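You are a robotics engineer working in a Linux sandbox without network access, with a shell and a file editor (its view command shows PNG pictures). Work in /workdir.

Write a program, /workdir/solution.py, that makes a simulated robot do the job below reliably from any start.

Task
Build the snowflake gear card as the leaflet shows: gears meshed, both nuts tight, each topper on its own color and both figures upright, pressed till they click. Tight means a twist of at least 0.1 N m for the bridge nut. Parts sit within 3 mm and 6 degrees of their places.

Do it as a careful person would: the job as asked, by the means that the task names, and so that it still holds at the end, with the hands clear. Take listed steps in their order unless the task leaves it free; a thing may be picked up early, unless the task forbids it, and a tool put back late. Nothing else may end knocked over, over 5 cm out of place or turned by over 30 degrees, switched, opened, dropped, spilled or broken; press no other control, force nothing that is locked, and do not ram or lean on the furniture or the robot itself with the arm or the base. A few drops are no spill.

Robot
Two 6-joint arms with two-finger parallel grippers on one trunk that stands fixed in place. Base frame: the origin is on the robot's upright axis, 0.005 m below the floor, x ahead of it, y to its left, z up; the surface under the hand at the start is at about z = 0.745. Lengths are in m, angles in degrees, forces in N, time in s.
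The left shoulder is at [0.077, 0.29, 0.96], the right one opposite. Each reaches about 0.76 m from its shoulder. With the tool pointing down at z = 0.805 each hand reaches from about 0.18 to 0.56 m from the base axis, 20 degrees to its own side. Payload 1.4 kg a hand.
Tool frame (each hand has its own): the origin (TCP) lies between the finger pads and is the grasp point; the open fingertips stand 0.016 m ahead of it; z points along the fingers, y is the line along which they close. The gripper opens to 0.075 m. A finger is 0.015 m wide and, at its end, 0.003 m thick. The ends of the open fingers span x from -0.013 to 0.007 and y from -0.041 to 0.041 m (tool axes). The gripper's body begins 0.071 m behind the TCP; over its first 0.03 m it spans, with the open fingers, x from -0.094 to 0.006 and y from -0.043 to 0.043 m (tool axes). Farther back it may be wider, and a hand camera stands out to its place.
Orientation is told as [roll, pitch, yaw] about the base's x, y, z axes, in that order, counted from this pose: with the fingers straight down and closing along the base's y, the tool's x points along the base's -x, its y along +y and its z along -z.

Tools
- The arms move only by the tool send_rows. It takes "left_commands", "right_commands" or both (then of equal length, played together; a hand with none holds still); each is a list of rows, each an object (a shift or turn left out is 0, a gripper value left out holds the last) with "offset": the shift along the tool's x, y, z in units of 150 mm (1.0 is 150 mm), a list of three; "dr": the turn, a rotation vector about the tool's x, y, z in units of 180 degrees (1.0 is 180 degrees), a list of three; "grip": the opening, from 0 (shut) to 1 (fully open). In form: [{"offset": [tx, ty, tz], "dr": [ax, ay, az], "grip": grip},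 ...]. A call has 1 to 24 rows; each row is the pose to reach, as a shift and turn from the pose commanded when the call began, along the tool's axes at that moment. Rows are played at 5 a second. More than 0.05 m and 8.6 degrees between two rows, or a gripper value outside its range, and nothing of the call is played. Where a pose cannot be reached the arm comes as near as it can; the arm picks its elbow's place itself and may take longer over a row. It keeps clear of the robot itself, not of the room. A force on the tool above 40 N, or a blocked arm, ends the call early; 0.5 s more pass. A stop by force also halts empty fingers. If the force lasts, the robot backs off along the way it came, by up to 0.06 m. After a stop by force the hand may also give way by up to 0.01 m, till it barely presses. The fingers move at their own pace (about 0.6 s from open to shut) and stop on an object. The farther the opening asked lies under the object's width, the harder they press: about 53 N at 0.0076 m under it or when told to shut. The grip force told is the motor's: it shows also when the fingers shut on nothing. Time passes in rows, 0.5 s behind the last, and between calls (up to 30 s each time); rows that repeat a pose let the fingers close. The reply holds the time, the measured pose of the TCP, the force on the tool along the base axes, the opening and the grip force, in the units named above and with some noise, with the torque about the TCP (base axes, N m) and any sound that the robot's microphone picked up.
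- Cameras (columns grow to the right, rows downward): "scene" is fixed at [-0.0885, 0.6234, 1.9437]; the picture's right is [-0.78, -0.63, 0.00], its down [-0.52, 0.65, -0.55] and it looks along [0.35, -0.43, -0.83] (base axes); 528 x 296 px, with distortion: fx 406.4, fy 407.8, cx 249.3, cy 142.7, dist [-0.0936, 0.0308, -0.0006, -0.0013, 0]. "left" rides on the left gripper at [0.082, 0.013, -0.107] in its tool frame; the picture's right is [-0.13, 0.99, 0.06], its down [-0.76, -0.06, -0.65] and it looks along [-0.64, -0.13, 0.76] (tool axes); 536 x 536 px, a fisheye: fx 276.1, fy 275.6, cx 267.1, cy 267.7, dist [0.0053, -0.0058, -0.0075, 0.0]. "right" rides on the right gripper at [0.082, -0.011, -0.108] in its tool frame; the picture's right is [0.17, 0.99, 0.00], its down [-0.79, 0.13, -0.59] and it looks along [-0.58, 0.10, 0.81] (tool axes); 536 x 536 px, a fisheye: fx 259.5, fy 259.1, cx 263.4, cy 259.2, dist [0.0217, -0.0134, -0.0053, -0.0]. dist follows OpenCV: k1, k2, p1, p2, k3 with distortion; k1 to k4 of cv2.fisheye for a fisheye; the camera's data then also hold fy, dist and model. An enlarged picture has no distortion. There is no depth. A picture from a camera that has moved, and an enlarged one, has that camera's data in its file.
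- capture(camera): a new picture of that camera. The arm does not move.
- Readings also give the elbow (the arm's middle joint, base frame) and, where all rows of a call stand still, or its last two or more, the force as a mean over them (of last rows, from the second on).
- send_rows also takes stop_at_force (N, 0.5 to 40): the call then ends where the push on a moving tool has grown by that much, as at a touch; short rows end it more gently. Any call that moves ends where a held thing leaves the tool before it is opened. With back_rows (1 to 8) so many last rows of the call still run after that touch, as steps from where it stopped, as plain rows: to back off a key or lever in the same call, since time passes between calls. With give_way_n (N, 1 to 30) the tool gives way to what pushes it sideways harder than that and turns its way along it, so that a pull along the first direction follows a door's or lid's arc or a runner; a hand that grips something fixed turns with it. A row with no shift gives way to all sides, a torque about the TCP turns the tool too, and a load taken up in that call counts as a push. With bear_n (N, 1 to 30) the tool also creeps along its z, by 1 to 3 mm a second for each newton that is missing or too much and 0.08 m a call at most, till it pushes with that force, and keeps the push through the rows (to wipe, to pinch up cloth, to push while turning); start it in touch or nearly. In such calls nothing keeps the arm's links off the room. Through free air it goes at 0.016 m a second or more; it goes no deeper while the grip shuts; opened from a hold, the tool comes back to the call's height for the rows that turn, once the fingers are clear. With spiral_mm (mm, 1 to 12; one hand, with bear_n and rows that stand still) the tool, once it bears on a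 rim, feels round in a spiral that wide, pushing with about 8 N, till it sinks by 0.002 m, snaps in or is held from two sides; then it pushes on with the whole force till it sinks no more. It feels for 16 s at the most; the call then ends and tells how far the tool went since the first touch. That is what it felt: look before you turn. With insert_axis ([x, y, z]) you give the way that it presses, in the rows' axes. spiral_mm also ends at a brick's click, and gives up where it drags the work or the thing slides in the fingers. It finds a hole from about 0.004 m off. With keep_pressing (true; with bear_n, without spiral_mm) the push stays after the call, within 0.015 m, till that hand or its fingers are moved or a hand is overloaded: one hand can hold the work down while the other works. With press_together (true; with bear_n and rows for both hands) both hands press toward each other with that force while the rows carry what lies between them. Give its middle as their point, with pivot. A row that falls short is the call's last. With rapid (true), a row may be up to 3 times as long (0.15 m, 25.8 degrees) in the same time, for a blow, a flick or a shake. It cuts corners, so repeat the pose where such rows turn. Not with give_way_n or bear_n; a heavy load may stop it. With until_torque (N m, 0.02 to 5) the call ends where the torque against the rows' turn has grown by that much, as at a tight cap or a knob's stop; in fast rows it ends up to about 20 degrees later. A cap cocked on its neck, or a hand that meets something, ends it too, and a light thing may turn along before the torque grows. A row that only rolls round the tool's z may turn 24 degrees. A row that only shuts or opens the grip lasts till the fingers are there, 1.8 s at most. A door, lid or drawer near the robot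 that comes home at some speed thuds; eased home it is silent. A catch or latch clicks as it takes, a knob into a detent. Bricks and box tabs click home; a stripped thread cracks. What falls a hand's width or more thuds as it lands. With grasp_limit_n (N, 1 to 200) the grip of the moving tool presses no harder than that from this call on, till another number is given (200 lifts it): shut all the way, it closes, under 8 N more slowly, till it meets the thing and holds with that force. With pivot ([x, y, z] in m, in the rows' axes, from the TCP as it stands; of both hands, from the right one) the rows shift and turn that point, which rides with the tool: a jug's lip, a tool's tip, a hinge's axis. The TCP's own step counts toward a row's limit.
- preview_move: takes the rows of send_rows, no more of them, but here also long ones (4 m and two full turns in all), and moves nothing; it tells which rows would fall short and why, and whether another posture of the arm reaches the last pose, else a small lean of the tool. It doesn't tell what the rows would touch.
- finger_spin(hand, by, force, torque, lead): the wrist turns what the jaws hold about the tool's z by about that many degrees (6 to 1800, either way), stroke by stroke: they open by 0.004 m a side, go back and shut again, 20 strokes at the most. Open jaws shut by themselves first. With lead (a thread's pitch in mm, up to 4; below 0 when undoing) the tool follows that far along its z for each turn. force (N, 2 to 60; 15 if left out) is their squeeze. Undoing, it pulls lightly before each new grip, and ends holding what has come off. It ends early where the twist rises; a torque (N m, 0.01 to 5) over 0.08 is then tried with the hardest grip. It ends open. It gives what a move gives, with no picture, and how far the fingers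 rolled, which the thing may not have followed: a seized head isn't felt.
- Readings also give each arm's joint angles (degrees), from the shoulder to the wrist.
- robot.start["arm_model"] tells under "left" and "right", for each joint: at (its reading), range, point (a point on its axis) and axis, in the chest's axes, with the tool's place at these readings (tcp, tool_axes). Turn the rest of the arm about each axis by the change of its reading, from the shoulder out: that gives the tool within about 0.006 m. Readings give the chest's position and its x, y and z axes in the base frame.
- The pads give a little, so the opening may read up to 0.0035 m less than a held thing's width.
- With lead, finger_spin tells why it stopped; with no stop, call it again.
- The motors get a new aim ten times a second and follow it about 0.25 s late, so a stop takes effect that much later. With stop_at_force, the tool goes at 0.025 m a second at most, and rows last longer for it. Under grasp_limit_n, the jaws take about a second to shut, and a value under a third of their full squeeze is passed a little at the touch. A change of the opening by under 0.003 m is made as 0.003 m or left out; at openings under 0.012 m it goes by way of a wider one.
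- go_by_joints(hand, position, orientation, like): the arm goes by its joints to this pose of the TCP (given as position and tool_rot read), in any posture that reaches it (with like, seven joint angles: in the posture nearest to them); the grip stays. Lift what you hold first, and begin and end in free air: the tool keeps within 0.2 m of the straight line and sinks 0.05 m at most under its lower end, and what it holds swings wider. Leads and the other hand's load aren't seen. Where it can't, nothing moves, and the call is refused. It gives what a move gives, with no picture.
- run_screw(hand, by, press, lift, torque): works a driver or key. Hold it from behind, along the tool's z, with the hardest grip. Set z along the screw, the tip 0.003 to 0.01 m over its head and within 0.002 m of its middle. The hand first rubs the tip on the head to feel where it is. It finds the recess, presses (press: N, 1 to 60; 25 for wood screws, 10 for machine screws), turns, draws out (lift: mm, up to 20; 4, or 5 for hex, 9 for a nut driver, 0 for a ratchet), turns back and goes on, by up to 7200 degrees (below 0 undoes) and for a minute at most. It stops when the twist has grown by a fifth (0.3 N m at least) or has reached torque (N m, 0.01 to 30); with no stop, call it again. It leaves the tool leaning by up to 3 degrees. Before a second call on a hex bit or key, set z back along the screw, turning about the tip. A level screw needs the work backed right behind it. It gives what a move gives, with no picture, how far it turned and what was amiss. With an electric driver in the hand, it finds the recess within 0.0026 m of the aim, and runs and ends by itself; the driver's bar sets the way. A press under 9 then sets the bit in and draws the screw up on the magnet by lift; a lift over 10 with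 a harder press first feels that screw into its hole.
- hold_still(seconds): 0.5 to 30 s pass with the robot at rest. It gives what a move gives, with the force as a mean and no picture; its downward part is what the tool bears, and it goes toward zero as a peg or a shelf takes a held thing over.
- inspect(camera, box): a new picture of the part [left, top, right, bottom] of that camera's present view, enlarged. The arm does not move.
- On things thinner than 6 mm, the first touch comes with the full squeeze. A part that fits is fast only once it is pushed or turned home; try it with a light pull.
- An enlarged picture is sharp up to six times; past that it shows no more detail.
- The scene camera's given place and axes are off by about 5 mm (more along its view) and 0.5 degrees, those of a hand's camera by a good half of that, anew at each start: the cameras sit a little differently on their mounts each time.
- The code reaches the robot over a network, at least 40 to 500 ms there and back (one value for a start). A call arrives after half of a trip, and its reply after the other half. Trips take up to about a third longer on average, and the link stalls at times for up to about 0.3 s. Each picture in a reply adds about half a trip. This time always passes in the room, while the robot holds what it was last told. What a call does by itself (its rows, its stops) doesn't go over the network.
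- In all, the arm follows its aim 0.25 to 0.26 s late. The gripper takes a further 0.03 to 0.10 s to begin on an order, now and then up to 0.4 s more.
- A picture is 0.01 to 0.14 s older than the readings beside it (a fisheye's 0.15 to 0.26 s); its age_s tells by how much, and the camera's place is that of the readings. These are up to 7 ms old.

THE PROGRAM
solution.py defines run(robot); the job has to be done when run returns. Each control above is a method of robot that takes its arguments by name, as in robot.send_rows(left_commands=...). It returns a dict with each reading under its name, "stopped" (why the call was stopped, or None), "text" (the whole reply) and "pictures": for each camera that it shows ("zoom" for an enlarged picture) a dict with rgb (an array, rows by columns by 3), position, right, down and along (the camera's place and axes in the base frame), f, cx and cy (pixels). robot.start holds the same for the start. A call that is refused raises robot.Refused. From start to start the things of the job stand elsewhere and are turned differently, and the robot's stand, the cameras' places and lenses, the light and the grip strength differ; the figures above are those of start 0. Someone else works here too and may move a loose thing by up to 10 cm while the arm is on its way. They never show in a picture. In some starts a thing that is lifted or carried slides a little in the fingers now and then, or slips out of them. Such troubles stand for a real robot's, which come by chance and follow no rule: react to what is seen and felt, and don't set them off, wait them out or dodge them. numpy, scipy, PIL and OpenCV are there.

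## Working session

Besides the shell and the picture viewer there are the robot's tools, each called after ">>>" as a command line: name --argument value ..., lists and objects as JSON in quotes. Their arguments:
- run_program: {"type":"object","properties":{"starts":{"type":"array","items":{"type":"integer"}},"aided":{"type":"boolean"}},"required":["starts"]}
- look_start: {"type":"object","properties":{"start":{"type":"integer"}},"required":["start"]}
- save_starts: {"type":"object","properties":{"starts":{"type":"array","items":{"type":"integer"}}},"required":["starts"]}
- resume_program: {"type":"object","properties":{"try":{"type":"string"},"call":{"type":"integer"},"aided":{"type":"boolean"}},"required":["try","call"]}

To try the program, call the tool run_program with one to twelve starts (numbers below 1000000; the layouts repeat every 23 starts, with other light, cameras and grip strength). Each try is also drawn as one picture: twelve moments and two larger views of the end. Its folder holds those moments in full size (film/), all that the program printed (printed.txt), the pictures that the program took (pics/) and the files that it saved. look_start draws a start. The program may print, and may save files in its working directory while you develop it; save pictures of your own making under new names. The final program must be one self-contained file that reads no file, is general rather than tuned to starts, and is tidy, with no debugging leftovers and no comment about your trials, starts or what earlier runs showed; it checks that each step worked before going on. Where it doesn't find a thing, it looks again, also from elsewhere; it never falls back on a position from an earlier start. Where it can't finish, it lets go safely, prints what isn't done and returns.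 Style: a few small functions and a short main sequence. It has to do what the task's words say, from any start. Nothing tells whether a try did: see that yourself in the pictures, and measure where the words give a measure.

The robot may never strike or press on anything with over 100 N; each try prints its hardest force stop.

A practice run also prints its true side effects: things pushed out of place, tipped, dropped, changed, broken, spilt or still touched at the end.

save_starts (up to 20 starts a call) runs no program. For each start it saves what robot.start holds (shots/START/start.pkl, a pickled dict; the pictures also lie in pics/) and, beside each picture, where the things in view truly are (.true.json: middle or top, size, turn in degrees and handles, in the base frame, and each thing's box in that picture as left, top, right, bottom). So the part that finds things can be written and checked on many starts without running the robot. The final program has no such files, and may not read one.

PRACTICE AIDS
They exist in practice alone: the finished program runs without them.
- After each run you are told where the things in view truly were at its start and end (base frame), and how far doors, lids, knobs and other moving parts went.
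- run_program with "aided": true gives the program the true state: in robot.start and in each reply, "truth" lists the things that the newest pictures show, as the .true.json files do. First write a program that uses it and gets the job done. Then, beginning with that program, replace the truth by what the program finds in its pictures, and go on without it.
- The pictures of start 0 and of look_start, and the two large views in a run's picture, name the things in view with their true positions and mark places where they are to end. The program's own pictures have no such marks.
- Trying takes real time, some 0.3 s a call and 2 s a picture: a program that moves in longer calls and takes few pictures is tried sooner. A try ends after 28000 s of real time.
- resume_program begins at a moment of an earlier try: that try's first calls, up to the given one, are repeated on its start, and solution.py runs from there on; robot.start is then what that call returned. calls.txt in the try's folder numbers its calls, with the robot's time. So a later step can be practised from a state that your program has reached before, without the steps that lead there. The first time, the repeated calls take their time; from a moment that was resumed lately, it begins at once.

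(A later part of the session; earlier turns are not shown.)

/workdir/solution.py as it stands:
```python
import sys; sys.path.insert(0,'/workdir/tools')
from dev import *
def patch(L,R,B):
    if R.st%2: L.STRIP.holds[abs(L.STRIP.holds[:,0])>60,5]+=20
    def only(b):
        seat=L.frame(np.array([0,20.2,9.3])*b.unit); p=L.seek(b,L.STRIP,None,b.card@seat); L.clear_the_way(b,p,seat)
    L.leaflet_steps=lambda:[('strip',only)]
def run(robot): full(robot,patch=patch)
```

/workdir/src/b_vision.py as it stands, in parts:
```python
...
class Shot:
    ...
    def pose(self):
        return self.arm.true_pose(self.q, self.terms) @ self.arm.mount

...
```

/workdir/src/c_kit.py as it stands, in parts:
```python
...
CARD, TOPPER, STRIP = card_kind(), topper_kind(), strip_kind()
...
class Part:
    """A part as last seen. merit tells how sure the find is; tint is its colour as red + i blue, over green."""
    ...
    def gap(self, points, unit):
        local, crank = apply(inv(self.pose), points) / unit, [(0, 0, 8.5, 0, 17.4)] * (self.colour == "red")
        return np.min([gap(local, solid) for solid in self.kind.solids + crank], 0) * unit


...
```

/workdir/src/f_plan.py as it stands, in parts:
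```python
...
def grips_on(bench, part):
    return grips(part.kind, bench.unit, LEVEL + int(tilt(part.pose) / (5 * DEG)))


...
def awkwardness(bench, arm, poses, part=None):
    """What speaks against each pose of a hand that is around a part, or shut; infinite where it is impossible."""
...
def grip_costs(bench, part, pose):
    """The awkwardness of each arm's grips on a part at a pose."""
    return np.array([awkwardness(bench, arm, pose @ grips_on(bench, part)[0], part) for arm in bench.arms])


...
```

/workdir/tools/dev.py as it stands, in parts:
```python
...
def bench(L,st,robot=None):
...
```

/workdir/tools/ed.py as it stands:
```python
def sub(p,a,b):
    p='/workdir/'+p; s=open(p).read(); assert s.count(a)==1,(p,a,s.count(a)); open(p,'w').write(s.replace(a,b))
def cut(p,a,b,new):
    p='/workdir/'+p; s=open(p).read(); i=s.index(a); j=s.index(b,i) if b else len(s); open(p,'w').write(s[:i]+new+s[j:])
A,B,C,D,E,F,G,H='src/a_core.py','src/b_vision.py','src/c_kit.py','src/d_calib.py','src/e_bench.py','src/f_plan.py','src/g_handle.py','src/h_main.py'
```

```bash
cd /workdir; cat src/h_main.py
```

```text
# ---------------------------------------------------------------- the leaflet's steps

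def accept(bench, part, seat):
    """Counts a part as fitted if it sits right on its pin; a nut may stand high yet. Tells whether it does."""
    off = inv(bench.card @ seat) @ part.pose
    right = on_pin(bench, part, bench.card @ seat) and tilt(off) < 5 * DEG and (part.kind is NUT or norm(off[:3, 3]) < 3)
    if right:
        bench.add(part, seat @ frame(Z * off[2, 3], Z * yaw(off)))
    return right


def fit_part(bench, kind, spot, height=0, turn=0, colour=None):
    """Fetches a part and puts it on its pin at a spot of the card."""
    seat = frame(np.array([*spot, height]) * bench.unit, Z * turn)
    if any(part.kind is kind and norm((place - seat)[:2, 3]) < 5 for part, place in bench.built.items()):
        return
    part = seek(bench, kind, colour, bench.card @ seat)
    clear_the_way(bench, part, seat)
    if kind not in SNAPPING and accept(bench, part, seat):
        return
    load = fetch(bench, part, seat)
    slide_on(load)
    if kind in SNAPPING and load.arm.clicked:
        bench.add(part, load.seat)
    seen = load.let_go() and bench.see_card(load.arm)
    LOG("  FREE", seen, (inv(bench.card @ load.seat) @ part.pose)[:3, 3], rotvec(inv(bench.card @ load.seat) @ part.pose) / DEG)
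    load.arm.lift(40)
    if not (part in bench.built or seen and accept(bench, part, seat)):
        raise Trouble("the part does not sit right")


def fit_gear(bench, n):
    """Puts gear n on its pin, turned so that its teeth fall into the gaps of the one before."""
    turn = 0
    for part, seat in bench.built.items():
        if n and part.kind is GEARS[n - 1]:
            line = np.arctan2(*np.subtract(PINS[n], PINS[n - 1])[::-1])
            turn = line + np.pi + (np.pi + (line - yaw(seat)) * TEETH[n - 1]) / TEETH[n]
    fit_part(bench, GEARS[n], PINS[n], turn=turn)


def tighten(bench, side):
    """Screws the nut on one side down, while the other hand holds the card."""
    arm = bench.arms[side]
    nut = next(part for part, seat in bench.built.items() if part.kind is NUT and seat[0, 3] * arm.side < 0)
    grip, span = widest_stroke(bench, arm, nut)
    seat = raised(bench.built[nut], NUT_SEAT * bench.unit - bench.built[nut][2, 3])
    load, opening = Load(bench, arm, nut, inv(grip), seat), NUT.holds[0, 4] * bench.unit + 13
    swept = np.vstack([apply(load.hand(0, turn), hand_points(arm, opening)) for turn in np.linspace(0, -span, 13)])
    hold_card(bench, arm.partner, swept)
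    bench.swing(arm, raised(nut.pose @ grip, 30), opening=opening)
    bench.find_card(arm)
    arm.lower(nut.pose @ grip, 30)
    if not run_down(load, span):
        raise Trouble("the nut does not come tight on the strip")
    clear_hands(bench)


def leaflet_steps():
    """Each step's name, its function and that function's arguments."""
    sides = list(enumerate(["left", "right"]))
    return [*[(colour + " gear", fit_gear, n) for n, colour in enumerate(COLOURS)],
            *[(side + " spacer", fit_part, SPACER, STUDS[n]) for n, side in sides],
            ("bridge strip", fit_part, STRIP, np.mean(STUDS, 0), SPACER.height),
            *[step for n, side in sides for step in ((side + " nut", fit_part, NUT, STUDS[n], NUT_SEAT),
                                                     (f"tightening the {side} nut", tighten, n))],
            *[(COLOURS[n] + " topper", fit_part, TOPPER, PINS[n], TOPPER_SEAT, 0, COLOURS[n]) for n in reversed(range(6))],
            ("gingerbread man", fit_part, MAN, PEGS[0]),
            ("mug", fit_part, MUG, PEGS[1])]


def persist(bench, tries, step, *arguments):
    """Does a step; after a mishap, tidies up and does it again."""
    for bench.mishaps in range(tries):
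        try:
            return step(bench, *arguments)
        except MISHAPS:
            LOG("TROUBLE", bench.mishaps, TRACE())
            recover(bench)
            if bench.mishaps == tries - 1:
                raise


def run(robot):
    bench, to_do = Bench(robot), leaflet_steps()
    try:
        persist(bench, 3, calibrate)
        survey(bench)
        while to_do:
            persist(bench, 12, *to_do[0][1:])
            to_do.pop(0)
        print("The card is built.")
    except (*MISHAPS, Missing) as trouble:
        print(f"Stopped: {trouble}. Not done: {', '.join(step[0] for step in to_do)}.")
    finally:
        clear_hands(bench)
```

```bash
cd /workdir; cat src/g_handle.py; grep -h "PICK strip" runs/042*/log.txt; grep -h "PICK strip" runs/044*/log.txt | head -3; sed -n '/PICK strip/,$p' runs/044_start172/log.txt | head -40
```

```text
# ---------------------------------------------------------------- handling parts

def unseen_turn(kind, pose):
    """The share of a pose's turn after which a part of that kind looks the same."""
    return yaw(pose) - (kind.period and wrap(yaw(pose), kind.period))


def track(bench, arm, part, least=.55, any_lie=False):
    """Corrects a part's pose, and if asked also the way it lies, by a close look. Tells whether it was there."""
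    kind, unit, before = part.kind, bench.unit, part.pose
    middle = apply(before, kind.mark * unit)
    shot = arm.look() if kind is STRIP else arm.zoom(middle, kind.radius * unit + 14)
    level = frame(middle, Z * yaw(before)) @ frame(-kind.mark * unit)
    fits = [fit(shot, BETWEEN_FINGERS.get(kind, kind), inv(shot.pose) @ guess, unit, reaches + (8, 5, 3, 2), (4, 4, 3, lean, lean, .1))
            for guess, lean in ((before, .06), (level, .004)) for reaches in ((), (16, 12), (32, 24, 16, 12))]
    fits = [(kind, shot.pose @ seen, share) for seen, share in fits]
    if max(share for *_, share in fits) < kind.bars[1] + .12:
        for lie in ANY_NUT if any_lie and kind in ANY_NUT else [kind]:
            plane = before @ frame(lie.mark * unit)
            hints = [pose for on in (plane, frame(plane[:3, 3])) for _, _, pose in leads(shot, [lie], on, 50, unit)[:2]]
            hints += [pose @ frame(turn=Z * np.pi) for pose in hints if lie is ON_RIM]
            fits += [(lie, *settle(shot, lie, pose, unit)) for pose in hints if same_place(part, Part(lie, pose), 1.5 * unit)]
    lie, pose, share = max(fits, key=lambda found: found[2] - tilt(found[1]) / 4)
    LOG("  track %.2f %d" % (share, len(fits)), (pose - before)[:3, 3], rotvec(inv(before) @ pose) / DEG, "tilt %.1f" % (tilt(pose) / DEG), *["%s %.2f" % (k.name[-4:], max([0] + [f[2] for f in fits if f[0] is k])) for k in ANY_NUT if any_lie and kind in ANY_NUT and len(fits) > 6])
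    SHOW(shot, lie, inv(shot.pose) @ pose)
    if share < least:
        return False
    part.kind, part.pose = lie, pose @ frame(turn=-Z * unseen_turn(lie, inv(before) @ pose))
    if lie is not kind:
        raise Trouble("the nut lies another way up")
    return True


class Load:
    """A part in a hand. `held` is its pose in the hand, `seat` the pose that it is meant for on the card."""

    def __init__(self, bench, arm, part, held, seat):
        self.bench, self.arm, self.part, self.held, self.seat = bench, arm, part, held, seat
        self.arm.clicked = False

    def hand(self, height=0, turn=0, aside=0j):
        """Where the hand is when the part is that far off its seat."""
        return self.bench.card @ frame((aside.real, aside.imag, height)) @ self.seat @ frame(turn=Z * turn) @ inv(self.held)

    def offset(self):
        """How far the part is off its seat: height, turn, aside."""
        pose = inv(self.bench.card) @ self.arm.pose @ self.held
        x, y, z = (pose - self.seat)[:3, 3]
        return z, yaw(inv(self.seat) @ pose), x + 1j * y

    def move(self, steps, **options):
        """Moves the part through offsets from its seat."""
        self.arm.follow([self.arm.solve(self.hand(*step)) for step in steps], **options)
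        LOG("   at", np.array([self.offset()[2].real, self.offset()[2].imag, self.offset()[0]]), self.arm.twist)

    def look(self):
        """Sees how the part sits in the hand."""
        self.part.pose = self.arm.pose @ self.held
        if self.arm.width < 5 or not track(self.bench, self.arm, self.part, .33):
            raise Trouble("the part is not in the hand as it should be")
        self.held = inv(self.arm.pose) @ self.part.pose
        LOG("  seen", (inv(self.bench.card) @ self.part.pose - self.seat)[:3, 3], rotvec(inv(self.bench.card @ self.seat) @ self.part.pose) / DEG)

    def carry(self, height):
        """Carries the part to that height over its seat, turned the way that suits the arm best."""
        bench, kind = self.bench, self.part.kind
        step = 5 * DEG if kind is TOPPER or not kind.period else kind.period
        seats = self.seat @ np.array([frame(turn=Z * angle) for angle in np.arange(0, 2 * np.pi - .01, step)])
        costs = awkwardness(bench, self.arm, bench.card @ seats @ inv(self.held), self.part)
        LOG("  carry %.1f" % costs.min())
        if costs.min() == np.inf:
            raise Trouble("the part's place is out of reach")
        self.seat = seats[costs.argmin()]
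        bench.travel(self.arm, self.hand(height), load=apply(self.held, kind.edges[::4, :3] * (1, 1, 0) * bench.unit))

    def lift(self):
        self.arm.lift(30)
        self.look()

    def let_go(self):
        """Opens the hand. Tells whether the part is then seen between the fingers."""
        self.part.pose, self.bench.load = self.arm.pose @ self.held, None
        self.arm.grip(self.arm.width + 2 * PLAY + 2)
        return track(self.bench, self.arm, self.part)


def on_pin(bench, part, goal):
    """Whether a part is well down on the pin at its goal."""
    x, y, z = (part.pose - goal)[:3, 3]
    return np.hypot(x, y) < 6 and z < part.kind.slide.mean() * bench.unit


def approach(bench, arm, part, turn):
    """Brings a camera close to a part. The turn counts from the arm's direction, or from facing a nut on its rim."""
    place, lean = part.pose[:3, 3], 10 * DEG + abs(turn) / 4
    if part.kind is ON_RIM:
        turn += .7 * wrap(yaw(part.pose) + np.arctan2(*(place - arm.shoulder)[:2]), np.pi)
    bench.overlook(arm, place, 210 - 15 * (bench.mishaps % 3), turn, lean, 15 * DEG)
    if Part(CARD, bench.card).gap(place, bench.unit) < 40:
        bench.see_card(arm)


def examine(bench, part):
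    """Takes a close look at a loose part. If no side shows it, forgets it and notes what lies around its place."""
    arm = bench.nearest_arm(part.pose[:3, 3])
    for turn in (0, 60, -60):
        with contextlib.suppress(Trouble):
            approach(bench, arm, part, turn * DEG)
        if track(bench, arm, part, any_lie=True):
            return
    bench.loose.remove(part)
    point = np.r_[apply(part.pose, part.kind.mark * bench.unit)[:2], bench.card[2, 3] + 2]
    bench.overlook(arm, point, 300)
    bench.learn(bench.spot(arm.zoom(point, 120), point, 150))
    raise Trouble("the part is not where it was")


def straddle(bench, arm, part, grip, width):
    """Brings the open fingers down round a part; narrows them where they land on a neighbour."""
    height, snug, bias = (part.kind.height - part.kind.holds[0, 2]) * bench.unit + 9, width + 2 * PLAY, np.zeros(3)
    roomy = snug + 2 * np.clip(bench.clearance(apply(part.pose @ grip, hand_points(arm, snug + 8)), part) - 1, 0, 4)
    bench.travel(arm, raised(part.pose @ grip, height + 14), opening=roomy + 20)
    if not track(bench, arm, part, .5, any_lie=True):
        raise Trouble("the part is not where it was")
    arm.glide(raised(part.pose @ grip, height), opening=roomy)
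    for opening in (snug, snug - 2, snug - 3, snug - 3):
        arm.lower(part.pose @ grip, height, bias)
        there = track(bench, arm, part, .4, any_lie=True) or view_blocked(bench, arm, arm.pose, part)
        if not there or norm(rotvec(inv(arm.pose) @ part.pose @ grip)) > 12 * DEG:
            raise Trouble("the part has moved")
        miss = (arm.pose - part.pose @ grip)[:3, 3]
        if norm(miss / (2.5, 2.5, 3.2 if part.kind is STRIP else 1.5)) < 1:
            return
        if miss[2] > 1.2:
            arm.grip(opening)
        bias, height = bias - .6 * np.clip(miss, -3, 3), max(5, miss[2] + 3)


def take(bench, part, goal):
    """Grips a part in a way that suits its goal."""
    cost, arm, grip, width = best_grip(bench, part, goal)
    LOG("PICK", part.kind.name, part.colour, "%.1f" % cost, arm.name, "lean %.0f roll %.0f" % (np.arcsin(-grip[2, 0]) / DEG, grip[2, 1] / DEG), part.pose[:3, 3])
    if cost == np.inf:
        raise Trouble("the part cannot be taken")
    straddle(bench, arm, part, grip, width)
    arm.grip(0)
    LOG("  gripped %.1f of %.1f" % (arm.width, width), (arm.pose - part.pose @ grip)[:3, 3])
    if abs(arm.width + PAD_GIVE - width) > 4:
        raise Trouble("the fingers missed the part")
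    held = inv(arm.pose) @ part.pose
    squared = frame(Z * 10, np.cross(Y, held[:3, 2]) * held[1, 2]) @ frame(Z * -10)    # the jaws straighten what they hold
    bench.load = Load(bench, arm, part, squared @ held, inv(bench.card) @ goal)
    return bench.load


def put_down(load):
    """Sets a held part down at a free place."""
    load.carry(25)
    with contextlib.suppress(Trouble):
        load.look()
    load.arm.lower(load.hand(), 25, -2 * Z)
    load.let_go()
    load.arm.lift(40)


def relay(bench, part, place):
    if place is None:
        raise Trouble("there is no way to move the " + part.kind.name)
    load = take(bench, part, place)
    load.lift()
    put_down(load)


def set_aside(bench, part):
    examine(bench, part)
    relay(bench, part, best_stop(bench, part)[1])


def stand_up(bench, nut):
    """Turns a fallen nut from its face onto its rim, and from its rim upright."""
    for nut.kind in FALLEN[FALLEN.index(nut.kind):]:
        place, goal = tipping_place(bench, nut)
        clear_the_way(bench, nut, inv(bench.card) @ goal)
        relay(bench, nut, goal)
        nut.pose = place
    nut.kind = NUT


def find_fallen_nut(bench, views):
    """Looks closely, from several sides, at the brass patches of a nut's size till one is a nut."""
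    seen = []
    for _, place in sorted((patch for view in views for patch in bench.brass(*view)), key=lambda patch: abs(patch[0] - 300)):
        nut = Part(NUT, frame(place - 7 * Z))
        if len(seen) < 6 and not any(same_place(nut, other, bench.unit) for other in seen):
            seen.append(nut)
            bench.loose.append(nut)
            LOG("SUSPECT", _, place)
            with contextlib.suppress(Trouble):
                examine(bench, nut)
            if nut in bench.loose:
                return


def seek(bench, kind, colour, goal):
    """A loose part of a kind and colour, near a goal. If none is known, looks from other sides and under the strip."""
    def known():
        return [part for part in bench.loose if part.kind is kind and part.doubt(colour) < .15]

    for turn in (50, -50, 0, None):
        for nut in [part for part in bench.loose if part.kind in FALLEN]:
            stand_up(bench, nut)
        if parts := sorted(known(), key=lambda part: part.off_colour(colour) if colour else -part.merit):
            return min(parts[:1 if colour else bench.lacking(kind)], key=lambda part: norm((part.pose - goal)[:3, 3]))
        if turn is None:
            raise Missing(f"the {kind.name} is nowhere to be seen")
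        for strip in [part for part in bench.loose if part.kind is STRIP and not turn]:
            set_aside(bench, strip)
        views = survey(bench, turn * DEG)
        if kind is NUT and not known():
            find_fallen_nut(bench, views)


def clear_the_way(bench, part, seat):
    """Moves what hems a part in, or the part itself, till one grip will take it to its seat."""
    for _ in range(5):
        examine(bench, part)
        if on_pin(bench, part, goal := bench.card @ seat):
            return
        if covers := [other for room, other in neighbours(bench, part, range(2, 25, 2)) if room < -1]:
            set_aside(bench, covers[0])
            continue
        direct = best_grip(bench, part, goal)[0]
        detour, stop = best_stop(bench, part, goal)
        LOG("WAY", part.kind.name, "%.1f %.1f" % (direct, detour))
        close = [other for room, other in neighbours(bench, part, [0]) if room < 30]
        if close and min(direct, detour) > TIGHT_SPOT:
            set_aside(bench, close[0])
        elif detour < direct:
            relay(bench, part, stop)
        else:
            return


def fetch(bench, part, seat):
    """Takes a part and carries it over its pin, unless it is on that already."""
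    load = take(bench, part, bench.card @ seat)
    if on_pin(bench, part, bench.card @ seat):
        load.seat = seat @ frame(turn=Z * unseen_turn(part.kind, inv(bench.card @ seat) @ part.pose))
    else:
        load.lift()
        load.carry(part.kind.slide[0] * bench.unit + 20)
        bench.find_card(load.arm)
        load.look()
    return load


def press_home(load, most):
    """Presses a part harder and harder, by that many newtons at the most, till it clicks. Tells whether it did."""
    for force in range(8, most + 1, 7):
        if load.arm.clicked:
            break
        with contextlib.suppress(Stopped):
            load.arm.press(force)
        LOG("   press", force, load.arm.clicked)
    load.arm.relax()
    return load.arm.clicked


def rub(load, height, middle, heading):
    """Rubs a part about, and turns it to and fro, on what holds it up."""
    kind, share = load.part.kind, np.arange(1, 23) / 22
    twist = kind.period / 2 if kind in GEARS else 1 * DEG if kind.period > np.pi else 3 * DEG
    sweeps = 4 * np.sin(4 * np.pi * share) * np.exp(1j * (np.pi * share + heading))
    load.move(zip(itertools.repeat(height - 5), twist * np.sin(2 * np.pi * share), middle + sweeps))


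def slide_on(load):
    """Lowers a part over its pin. Where it is held up, rubs it about, and tries anew a little to the side."""
    tip, foot = load.part.kind.slide * load.bench.unit
    height, bias = min(tip, load.offset()[0]), 0j

    def down():
        return load.offset()[0] < foot + 1.5

    def home():
        return press_home(load, min(36, 8 + attempt * (7 if down() else 2))) if load.part.kind in SNAPPING else down()

    for attempt in range(12):
        aim, top = .35 * attempt ** .5 * np.exp(2.4j * attempt), max(height, foot + 4) + 6
        load.arm.glide(load.hand(top, 0, aim + bias), 5)
        load.bench.find_card(load.arm)
        load.look()
        caught = down()                                   # the card has come up with the part
        load.move([(top + (foot - 1 - top) * share, 0, aim + bias) for share in np.r_[0, 0, eased(int((top - foot) / 2) + 3)]])
        height, _, aside = load.offset()
        if home() or caught and load.part.kind not in SNAPPING:
            LOG("  ON after", attempt, caught)
            return
        rub(load, height, aim, attempt)
        height, bias = load.offset()[0], .7 * bias + .35 * (aim - aside)
        if home():
            LOG("  ON after", attempt, "rubbed")
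            return
    raise Trouble("the part does not go on")


def clear_hands(bench):
    """Opens the hands where they are, lifts them and parks them."""
    for arm in bench.arms:
        with contextlib.suppress(Trouble):
            arm.relax()
            arm.grip(arm.width + 2 * PLAY + 2)
            arm.lift(40 * (arm.pose[2, 3] < 850))
    for arm in bench.arms:
        with contextlib.suppress(Trouble):
            bench.park(arm)
    bench.load = bench.working = None


def unload(load):
    """Gets rid of a part that is still held: leaves it on its pin if it is there, or else puts it down."""
    bench, part = load.bench, load.part
    part.pose = load.arm.pose @ load.held
    if load.arm.clicked and part.kind in SNAPPING:
        bench.add(part, load.seat)
    elif load.arm.width > 3 and not on_pin(bench, part, bench.card @ load.seat):
        places = free_places(bench, part)
        for place in places[awkwardness(bench, load.arm, places @ inv(load.held), part).argsort()[:9:2]]:
            with contextlib.suppress(Trouble):
                load.seat = inv(bench.card) @ place
                load.arm.lift(30 * (load.offset()[0] < 50))
                return put_down(load)


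def recover(bench):
    """After a mishap: empties and clears the hands, and finds the card again."""
    if bench.load:
        unload(bench.load)
    clear_hands(bench)
    for arm in bench.arms:
        with contextlib.suppress(Trouble):
            bench.travel(arm, overview_pose(arm), opening=75)
            return bench.find_card(arm)


# ---------------------------------------------------------------- tightening a nut

HOLDING_FORCE = 14    # N on the card
SEATING_TWIST = .13   # N m at which a stroke ends
TIGHT_TWIST = .2      # N m beyond the joints' friction


def hold_card(bench, arm, swept):
    pose = holding_pose(bench, arm, swept)
    bench.travel(arm, raised(bench.card @ pose, 40), opening=0)
    bench.find_card(arm)
    arm.lower(bench.card @ pose, 40, -Z)
    arm.press(HOLDING_FORCE)


def nut_height(load):
    """How high the nut between the open fingers stands over its seat."""
    bench, arm = load.bench, load.arm
    bench.find_card(arm)
    pose = bench.card @ bench.built[load.part]
    shot = arm.zoom(apply(pose, Z * 8), 26)
    seen, share = max((fit(shot, NUT, inv(shot.pose) @ pose, bench.unit, reaches + (8, 5, 3, 2), (.3, .3, 2, 1e-3, 1e-3, 1e-4))
                       for reaches in ((), (16, 12), (32, 24, 16, 12))), key=lambda found: found[1])
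    height = (inv(bench.card @ load.seat) @ shot.pose @ seen)[2, 3]
    LOG("  nut %.2f" % share, (inv(bench.card @ load.seat) @ shot.pose @ seen)[:3, 3], pose[:2, 3])
    if share < .4:
        SHOW(shot, NUT, seen)
        raise Trouble("the nut is not on its stud")
    bench.built[load.part] = raised(load.seat, height)
    return height


def pull_tight(load, span, friction):
    """Turns a seated nut on in small steps, as far as the stroke goes. Tells whether the twist was reached."""
    load.arm.partner.press(HOLDING_FORCE)
    height, turn, aside = load.offset()
    turn = wrap(turn + span / 2) - span / 2
    for angle in np.arange(turn, max(-span, turn - 36 * DEG), -3 * DEG):
        load.move([(height, angle, aside)])
        if load.arm.twist - friction > TIGHT_TWIST:
            return True
    return False


def run_down(load, span):
    """Turns a nut stroke by stroke till it is tight."""
    bench, arm, frictions = load.bench, load.arm, [.05]
    home, opening, shares = bench.card @ load.seat, arm.width, np.linspace(0, 1, round(span / HEADINGS[1]) + 1)
    for _ in range(int(12 * 2 * np.pi / span)):
        if not np.any(arm.partner.strain):
            arm.partner.press(HOLDING_FORCE)
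        height = nut_height(load)
        homeward = np.clip((inv(bench.card) @ home - load.seat)[:2, 3], -4, 4) @ (1, 1j)
        load.move([(height,)])
        arm.grip(0)
        options = {"rapid": True} if height > 2 else {"until_torque": SEATING_TWIST}
        try:
            load.move([(height - share, -span * share, homeward * share) for share in shares[1:]], **options)
            frictions.append(arm.twist)
        except Stopped:
            if pull_tight(load, span, np.median(frictions)):
                arm.grip(opening)
                return nut_height(load) < 1.5
        arm.grip(opening)
        turn = wrap(load.offset()[1] + span / 2) - span / 2
        load.move([(height, turn * share) for share in shares[-2::-1]], rapid=True)
    return False


348|623 PICK strip None 6.4 right lean 20 roll 0 [333.59 -51.54 753.47]
330|595 PICK strip None 8.9 left lean 15 roll 0 [ 295.91 -158.36  744.55]
308|570 PICK strip None 14.6 right lean -10 roll 0 [384.65   4.59 760.27]
333|563 PICK strip None 15.3 right lean -15 roll 0 [390.81 -25.91 750.19]
311|562 PICK strip None 7.1 right lean 20 roll 0 [ 323.24 -324.7   750.6 ]
304|646 PICK strip None 3.9 left lean 10 roll 0 [313.18  84.33 753.54]
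307|551 PICK strip None 10.4 right lean -5 roll 0 [398.72 -60.64 756.63]
335|626 PICK strip None 17.3 left lean 25 roll 0 [403.85 101.96 766.16]
290|535 PICK strip None 21.2 right lean -20 roll 0 [365.16   0.17 764.32]
302|561 PICK strip None 9.8 right lean 0 roll 0 [259.55 -64.25 754.65]
298|592 PICK strip None 7.2 left lean 20 roll 0 [343.74 -77.49 762.91]
334|606 PICK strip None 12.3 left lean -5 roll 0 [347.8    0.16 765.63]
112|279 PICK strip None 28.9 right lean -10 roll 0 [219.9  -37.1  766.07]
112|245 PICK strip None 34.7 right lean 5 roll 8 [219.77 -36.43 766.62]
112|238 PICK strip None 29.5 right lean -10 roll 0 [219.76 -36.96 766.26]
112|279 PICK strip None 28.9 right lean -10 roll 0 [219.9  -37.1  766.07]
114|300   track 0.94 6 [-1.75 -0.1   1.8 ] [ 0.4   0.1  -0.03] tilt 0.0
116|305    lower 17 [-0.19  0.94  0.32] bias [0. 0. 0.]
117|305   track 0.88 6 [ 0.01 -0.54  0.08] [ 0.01  0.06 -0.04] tilt 0.1
118|308   gripped 39.2 of 40.3 [-0.62  0.62 -0.72]
120|310   track 0.83 6 [ 0.01 -0.48  0.06] [0.1  0.33 0.37] tilt 0.4
120|310   seen [-196.04 -207.41   39.51] [ -0.55   0.07 177.95]
120|310   carry 0.5
124|323   track 0.84 6 [ 0.85 -0.77 -0.1 ] [ 0.89 -0.33 -0.28] tilt 1.1
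124|323   seen [ 0.2  -1.35 22.13] [ 0.69 -0.8   0.15]
125|328    lower 25 [ 0.02 -0.7  -1.31] bias [-0. -0. -2.]
127|329   track 0.85 6 [ 0.03 -0.07 -0.5 ] [ 0.56 -0.51 -0.01] tilt 0.9
131|340   track 0.92 10 [ 0.33 -0.03  0.85] [-0.61  0.58  0.02] tilt 0.1
131|340 WAY strip 5.2 inf
137|354 END
```

```bash
cd /workdir; rm -rf runs/043_start500008/pics runs/044*/pics; grep -n "def gap" -A12 src/*.py | head -60; grep -n "^SPACER" -A4 src/c_kit.py; cat tools/final.py tools/mock.py
```

```text
src/c_kit.py:215:    def gap(self, points, unit):
src/c_kit.py-216-        local, crank = apply(inv(self.pose), points) / unit, [(0, 0, 8.5, 0, 17.4)] * (self.colour == "red")
src/c_kit.py-217-        return np.min([gap(local, solid) for solid in self.kind.solids + crank], 0) * unit
src/c_kit.py-218-
src/c_kit.py-219-
src/c_kit.py-220-def tint_of(shot, kind, pose, unit):
src/c_kit.py-221-    radius = kind.solids[0][2] - (1.2 if kind is TOPPER else 5.5) if kind in GEARS + [TOPPER] else 4
src/c_kit.py-222-    spots = np.vstack([kind.mark, circle(radius, kind.mark[2])[:, :3]])
src/c_kit.py-223-    colours = np.log(shot.colours(shot.project(apply(inv(shot.pose) @ pose, spots * unit))[None])[0] + 10)
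src/c_kit.py-224-    red, green, blue = np.median(colours, 0) - (colours[0] if kind is TOPPER else 0)
src/c_kit.py-225-    return red - green + 1j * (blue - green)
src/c_kit.py-226-
src/c_kit.py-227-
--
src/e_bench.py:16:def gap(points, solid):
src/e_bench.py-17-    """How far points lie outside an upright cylinder (x, y, radius, foot, top), stretched by a half length and width."""
src/e_bench.py-18-    x, y, radius, foot, top, *stretch = solid
src/e_bench.py-19-    flat = abs(points[..., :2] - (x, y)) - (stretch or 0)
src/e_bench.py-20-    side = norm(np.maximum(flat, 0), axis=-1) + np.minimum(flat.max(-1), 0) - radius
src/e_bench.py-21-    return np.maximum(side, np.maximum(foot - points[..., 2], points[..., 2] - top))
src/e_bench.py-22-
src/e_bench.py-23-
src/e_bench.py-24-def body_gap(arm, poses):
src/e_bench.py-25-    """How far a hand stays from the robot's mounting plate and shoulders, truly and as the robot reads it."""
src/e_bench.py-26-    q = arm.solve(hand_pose((240, 100 * arm.side, 800), 0, 0))
src/e_bench.py-27-    misread = max(0, (arm.true_pose(q) - arm.chain(q, False))[0, 3])
src/e_bench.py-28-    balls = apply_each(poses, np.array([(-11, 18, -53), (-11, -18, -53), (-73, 38, -72), (-73, -38, -72), apply(arm.mount, -20 * Z)]))
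144:SPACER = Kind("spacer", [circle(6.2, 9.3, step=.4), circle(2.65, 9.3, LIGHTER, step=.25), circle(6.2, 0, step=.8)],
145-              [(0, 0, 6.2, 0, 9.29)], mark=(0, 0, 9.3), period=0, bars=(.45, .76), solids=[(0, 0, 6.2, 0, 9.3)],
146-              holds=all_round(2.6, 12.4), slide=(22.2, 0), count=2)
147-NUT = Kind("nut", [circle(8.74, 9.3, step=.4), circle(2.53, 9.3, LIGHTER, step=.2), circle(9.19, 2.5, step=.8)],
148-           [(0, 0, 9.19, 2.5, 8.8)], mark=(0, 0, 9.3), period=0, bars=(.5, .62), solids=[(0, 0, 9.3, 0, 9.3)],
import sys,re; sys.path.insert(0,'/workdir/tools')
from dev import source
s=''.join(l for l in source().splitlines(True) if not re.match(r'\s*(LOG|SHOW|TRACK)\(',l))
assert not re.search(r'LOG|SHOW\(|TRACK\(|TRACE',s)
compile(s,'x','exec'); open(sys.argv[1] if len(sys.argv)>1 else '/workdir/solution.py','w').write(s); print(s.count('\n'),'lines')
"""kinematic stand-in for the robot: only catches Python errors and counts rows"""
import sys; sys.path.insert(0,'/workdir/tools')
from dev import *
L=load(); from lib import *
def go(st,fail=0,extra=None):
    B=bench(L,st); F=B.robot; A={a.name:a for a in B.arms}; cmd={h:a.chain(a.aim,False) for h,a in A.items()}; q={h:a.q for h,a in A.items()}; w={h:.075 for h in A}; S=dict(t=0,n=0,h=7.,tw=0); rng=np.random.default_rng(st); out=[]
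    def reply(stop=None):
        r=dict(text='heard: snap' if any(np.any(a.strain) for a in B.arms) else '',stopped=stop); S['n']+=1; S['t']+=.9
        for h,a in A.items():
            T=a.chain(q[h],False); r.update({h+'_position':T[:3,3]/1000,h+'_tool_rot':Rotation.from_matrix((T@frame(turn=Y*np.pi))[:3,:3]).as_euler('xyz',degrees=True),h+'_gripper_width':max(w[h],S.get("w",11)/1000),h+'_torque':[0,0,S['tw']]})
        return r
    def send_rows(until_torque=None,rapid=False,**kw):
        for h,a in A.items():
            o=cmd[h]
            for row in kw.get(h+'_commands',[])[:5 if until_torque and S['h']<1 else 99]:
                T=o@frame(np.multiply(row['offset'],150),np.multiply(row['dr'],np.pi)); d=inv(cmd[h])@T; k=3 if rapid else 1; assert norm(d[:3,3])<50*k and norm(rotvec(d))<8.6*DEG*k
                cmd[h]=T; aim=a.joints(T)+L.SAG; q[h]=np.clip(q[h],aim-L.FRICTION,aim+L.FRICTION); w[h]=row.get('grip',w[h]/.075)*.075; S['t']+=.2
        if until_torque and S['h']<1: S['tw']=.4; return reply('the torque grew')
        return reply('a held thing left' if rng.random()<fail/10 else None)
    def go_by_joints(hand,position,orientation): cmd[hand]=A[hand].read_pose({hand+'_position':position,hand+'_tool_rot':orientation}); q[hand]=A[hand].joints(cmd[hand]); return reply()
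    F.send_rows,F.go_by_joints=send_rows,go_by_joints
    def nh(load):
        if S['tw']: S['tw'],S['h']=0,7.; return .5
        S['h']-=.5; return S['h']
    all_=list(B.loose)
    def bg(*a): r=best_grip(*a); S['w']=r[3]-1.7; return r
    L.best_grip=bg
    def sv(b,turn=0): b.loose=[p for p in all_ if p not in b.built]; return []
    L.track=lambda *a,**k:rng.random()>=fail; B.spot=lambda *a:[]; L.Arm.zoom=lambda *a:None; L.face_down=lambda *a:False; B.see_card=lambda arm:rng.random()>=fail/3; L.nut_height=nh; L.calibrate=lambda b:[a.resync(a.solve(parking_pose(a))) for a in b.arms]; L.survey=sv; keep=L.Bench; L.Bench=lambda r:B
    L.TRACE=lambda:str(sys.exc_info()[1]); L.LOG=lambda *a:a[0]=='TROUBLE' and out.append(a[2][:24])
    try: (extra(L,B,all_) if extra else L.run(F))
    finally: L.Bench=keep
    print(st,S,out)
for s in sys.argv[2:]*(__name__=='__main__'): go(int(s),float(sys.argv[1]))
```

```bash
cd /workdir; grep -n "^CARD" -A5 src/c_kit.py; grep -n "def card_kind" -A14 src/c_kit.py; python - <<'E'
import sys; sys.path.insert(0,'tools')
from ed import *
sub(F,'''    """The awkwardness of each arm's grips on a part at a pose."""
    return np.array([awkwardness(bench, arm, pose @ grips_on(bench, part)[0], part) for arm in bench.arms])
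''','''    """The awkwardness of each arm's grips on a part at a pose. A long part is hard to fit on the card by its end."""
    by_its_end = (abs(part.kind.holds[:, :1]) > 60) & (Part(CARD, bench.card).gap(pose[:3, 3], bench.unit) < 20)
    return np.array([awkwardness(bench, arm, pose @ grips_on(bench, part)[0], part) for arm in bench.arms]) + 30 * by_its_end
''')
E
time python tools/mock.py 0.03 129
```

```text
143:CARD, TOPPER, STRIP = card_kind(), topper_kind(), strip_kind()
144-SPACER = Kind("spacer", [circle(6.2, 9.3, step=.4), circle(2.65, 9.3, LIGHTER, step=.25), circle(6.2, 0, step=.8)],
145-              [(0, 0, 6.2, 0, 9.29)], mark=(0, 0, 9.3), period=0, bars=(.45, .76), solids=[(0, 0, 6.2, 0, 9.3)],
146-              holds=all_round(2.6, 12.4), slide=(22.2, 0), count=2)
147-NUT = Kind("nut", [circle(8.74, 9.3, step=.4), circle(2.53, 9.3, LIGHTER, step=.2), circle(9.19, 2.5, step=.8)],
148-           [(0, 0, 9.19, 2.5, 8.8)], mark=(0, 0, 9.3), period=0, bars=(.5, .62), solids=[(0, 0, 9.3, 0, 9.3)],
79:def card_kind():
80-    rim, u = rectangle(110, 52.57, 0, DARKER, 1.5), np.linspace(108, -108, 140)
81-    rim[rim[:, 1] > -10.5, 6:] = (.7, 0, -.7)
82-    posts = [(*at, radius, 0, top) for spots, radius, top in ((PINS, 1.93, 9.6), (STUDS, 2.3, 22.2), (PEGS, 2.65, 4)) for at in spots]
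83-    return Kind("card", [rim, polyline(np.c_[u, snow_line(u)], 0, (-.7, -.7, 0), 2, False)],
84-                solids=[(0, 0, 0, -9, -2, 110, 52.57)] + posts)
85-
86-
87-def gear_kind(colour, teeth):
88-    flank = teeth + np.array([-2.45 + 1.53j, .15 + 1.29j, 2 + .56j])
89-    rim = np.outer(np.exp(2j * np.pi * np.arange(teeth) / teeth), np.r_[flank.conj(), flank[::-1]]).ravel()
90-    return Kind(colour + " gear", [polyline(rim, 4.75, step=.9), circle(2.72, 15.2, step=.4), circle(2.03, 19.1, step=.4)],
91-                [(0, 0, 4.65, 4.75, 14.2), (0, 0, 2.72, 15.2, 18.4)], mark=(0, 0, 4.75), period=2 * np.pi / teeth,
92-                bars=(.22, .62), solids=[(0, 0, teeth + 2, 0, 4.75), (0, 0, 4.65, 0, 19.1)], holds=all_round(5.8, 9.3),
93-                slide=(9.6, 0))
The card is built.
129 {'t': 1097.400000000067, 'n': 446, 'h': 7.0, 'tw': 0, 'w': np.float64(38.97178524174022)} ['the part is not in the h']
real	0m41.348s
user	1m5.112s
sys	0m0.821s
```

```bash
cd /workdir; rm -rf /tmp/src_bak12; cp -r src /tmp/src_bak12; python tools/final.py; cp solution.py /tmp/sol_final045.py; python -c "import solution"; diff solution.py /tmp/sol_final043.py
```

```text
1776 lines
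627,628c627
<                 holds=[(u, 0, -3, heading, 32.5, (u / 20) ** 2) for u in (-95, -80, *range(-60, 61, 10), 80, 95)
<                        for heading in (0, np.pi)])
---
>                 holds=[(u, 0, -3, heading, 32.5, (u / 20) ** 2) for u in range(-60, 61, 10) for heading in (0, np.pi)])
1127,1128c1126
< EVASIONS = [(0, 0, 0), (2.5, 0, 1.5), (2.5, 8, 21.5), (2.5, -8, 21.5)]  # mm higher, degrees of roll, cost
< STRIP_EVASIONS = EVASIONS[:2] + [(-1, 8, 7), (-1, -8, 7)]               # the higher finger too has to meet its edge
---
> EVASIONS = [(0, 0), (2.5, 0), (2.5, 8), (2.5, -8)]  # mm higher, degrees of roll
1139,1140c1137,1138
<     fussy, evasions = 2.5 if kind in (STRIP, MAN, MUG) else 1, STRIP_EVASIONS if kind is STRIP else EVASIONS
<     for (x, y, z, heading, _, cost), (lean, lean_cost), (rise, roll, extra) in itertools.product(kind.holds, leans, evasions):
---
>     fussy = 2.5 if kind in (STRIP, MAN, MUG) else 1
>     for (x, y, z, heading, _, cost), (lean, lean_cost), (rise, roll) in itertools.product(kind.holds, leans, EVASIONS):
1144c1142
<         costs.append(cost + fussy * (lean_cost + extra))
---
>         costs.append(cost + fussy * (lean_cost + .6 * rise + 2.5 * abs(roll)))
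1180,1182c1178,1179
<     """The awkwardness of each arm's grips on a part at a pose. A long part is hard to fit on the card by its end."""
<     by_its_end = (abs(part.kind.holds[:, :1]) > 60) & (Part(CARD, bench.card).gap(pose[:3, 3], bench.unit) < 20)
<     return np.array([awkwardness(bench, arm, pose @ grips_on(bench, part)[0], part) for arm in bench.arms]) + 30 * by_its_end
---
>     """The awkwardness of each arm's grips on a part at a pose."""
>     return np.array([awkwardness(bench, arm, pose @ grips_on(bench, part)[0], part) for arm in bench.arms])
```

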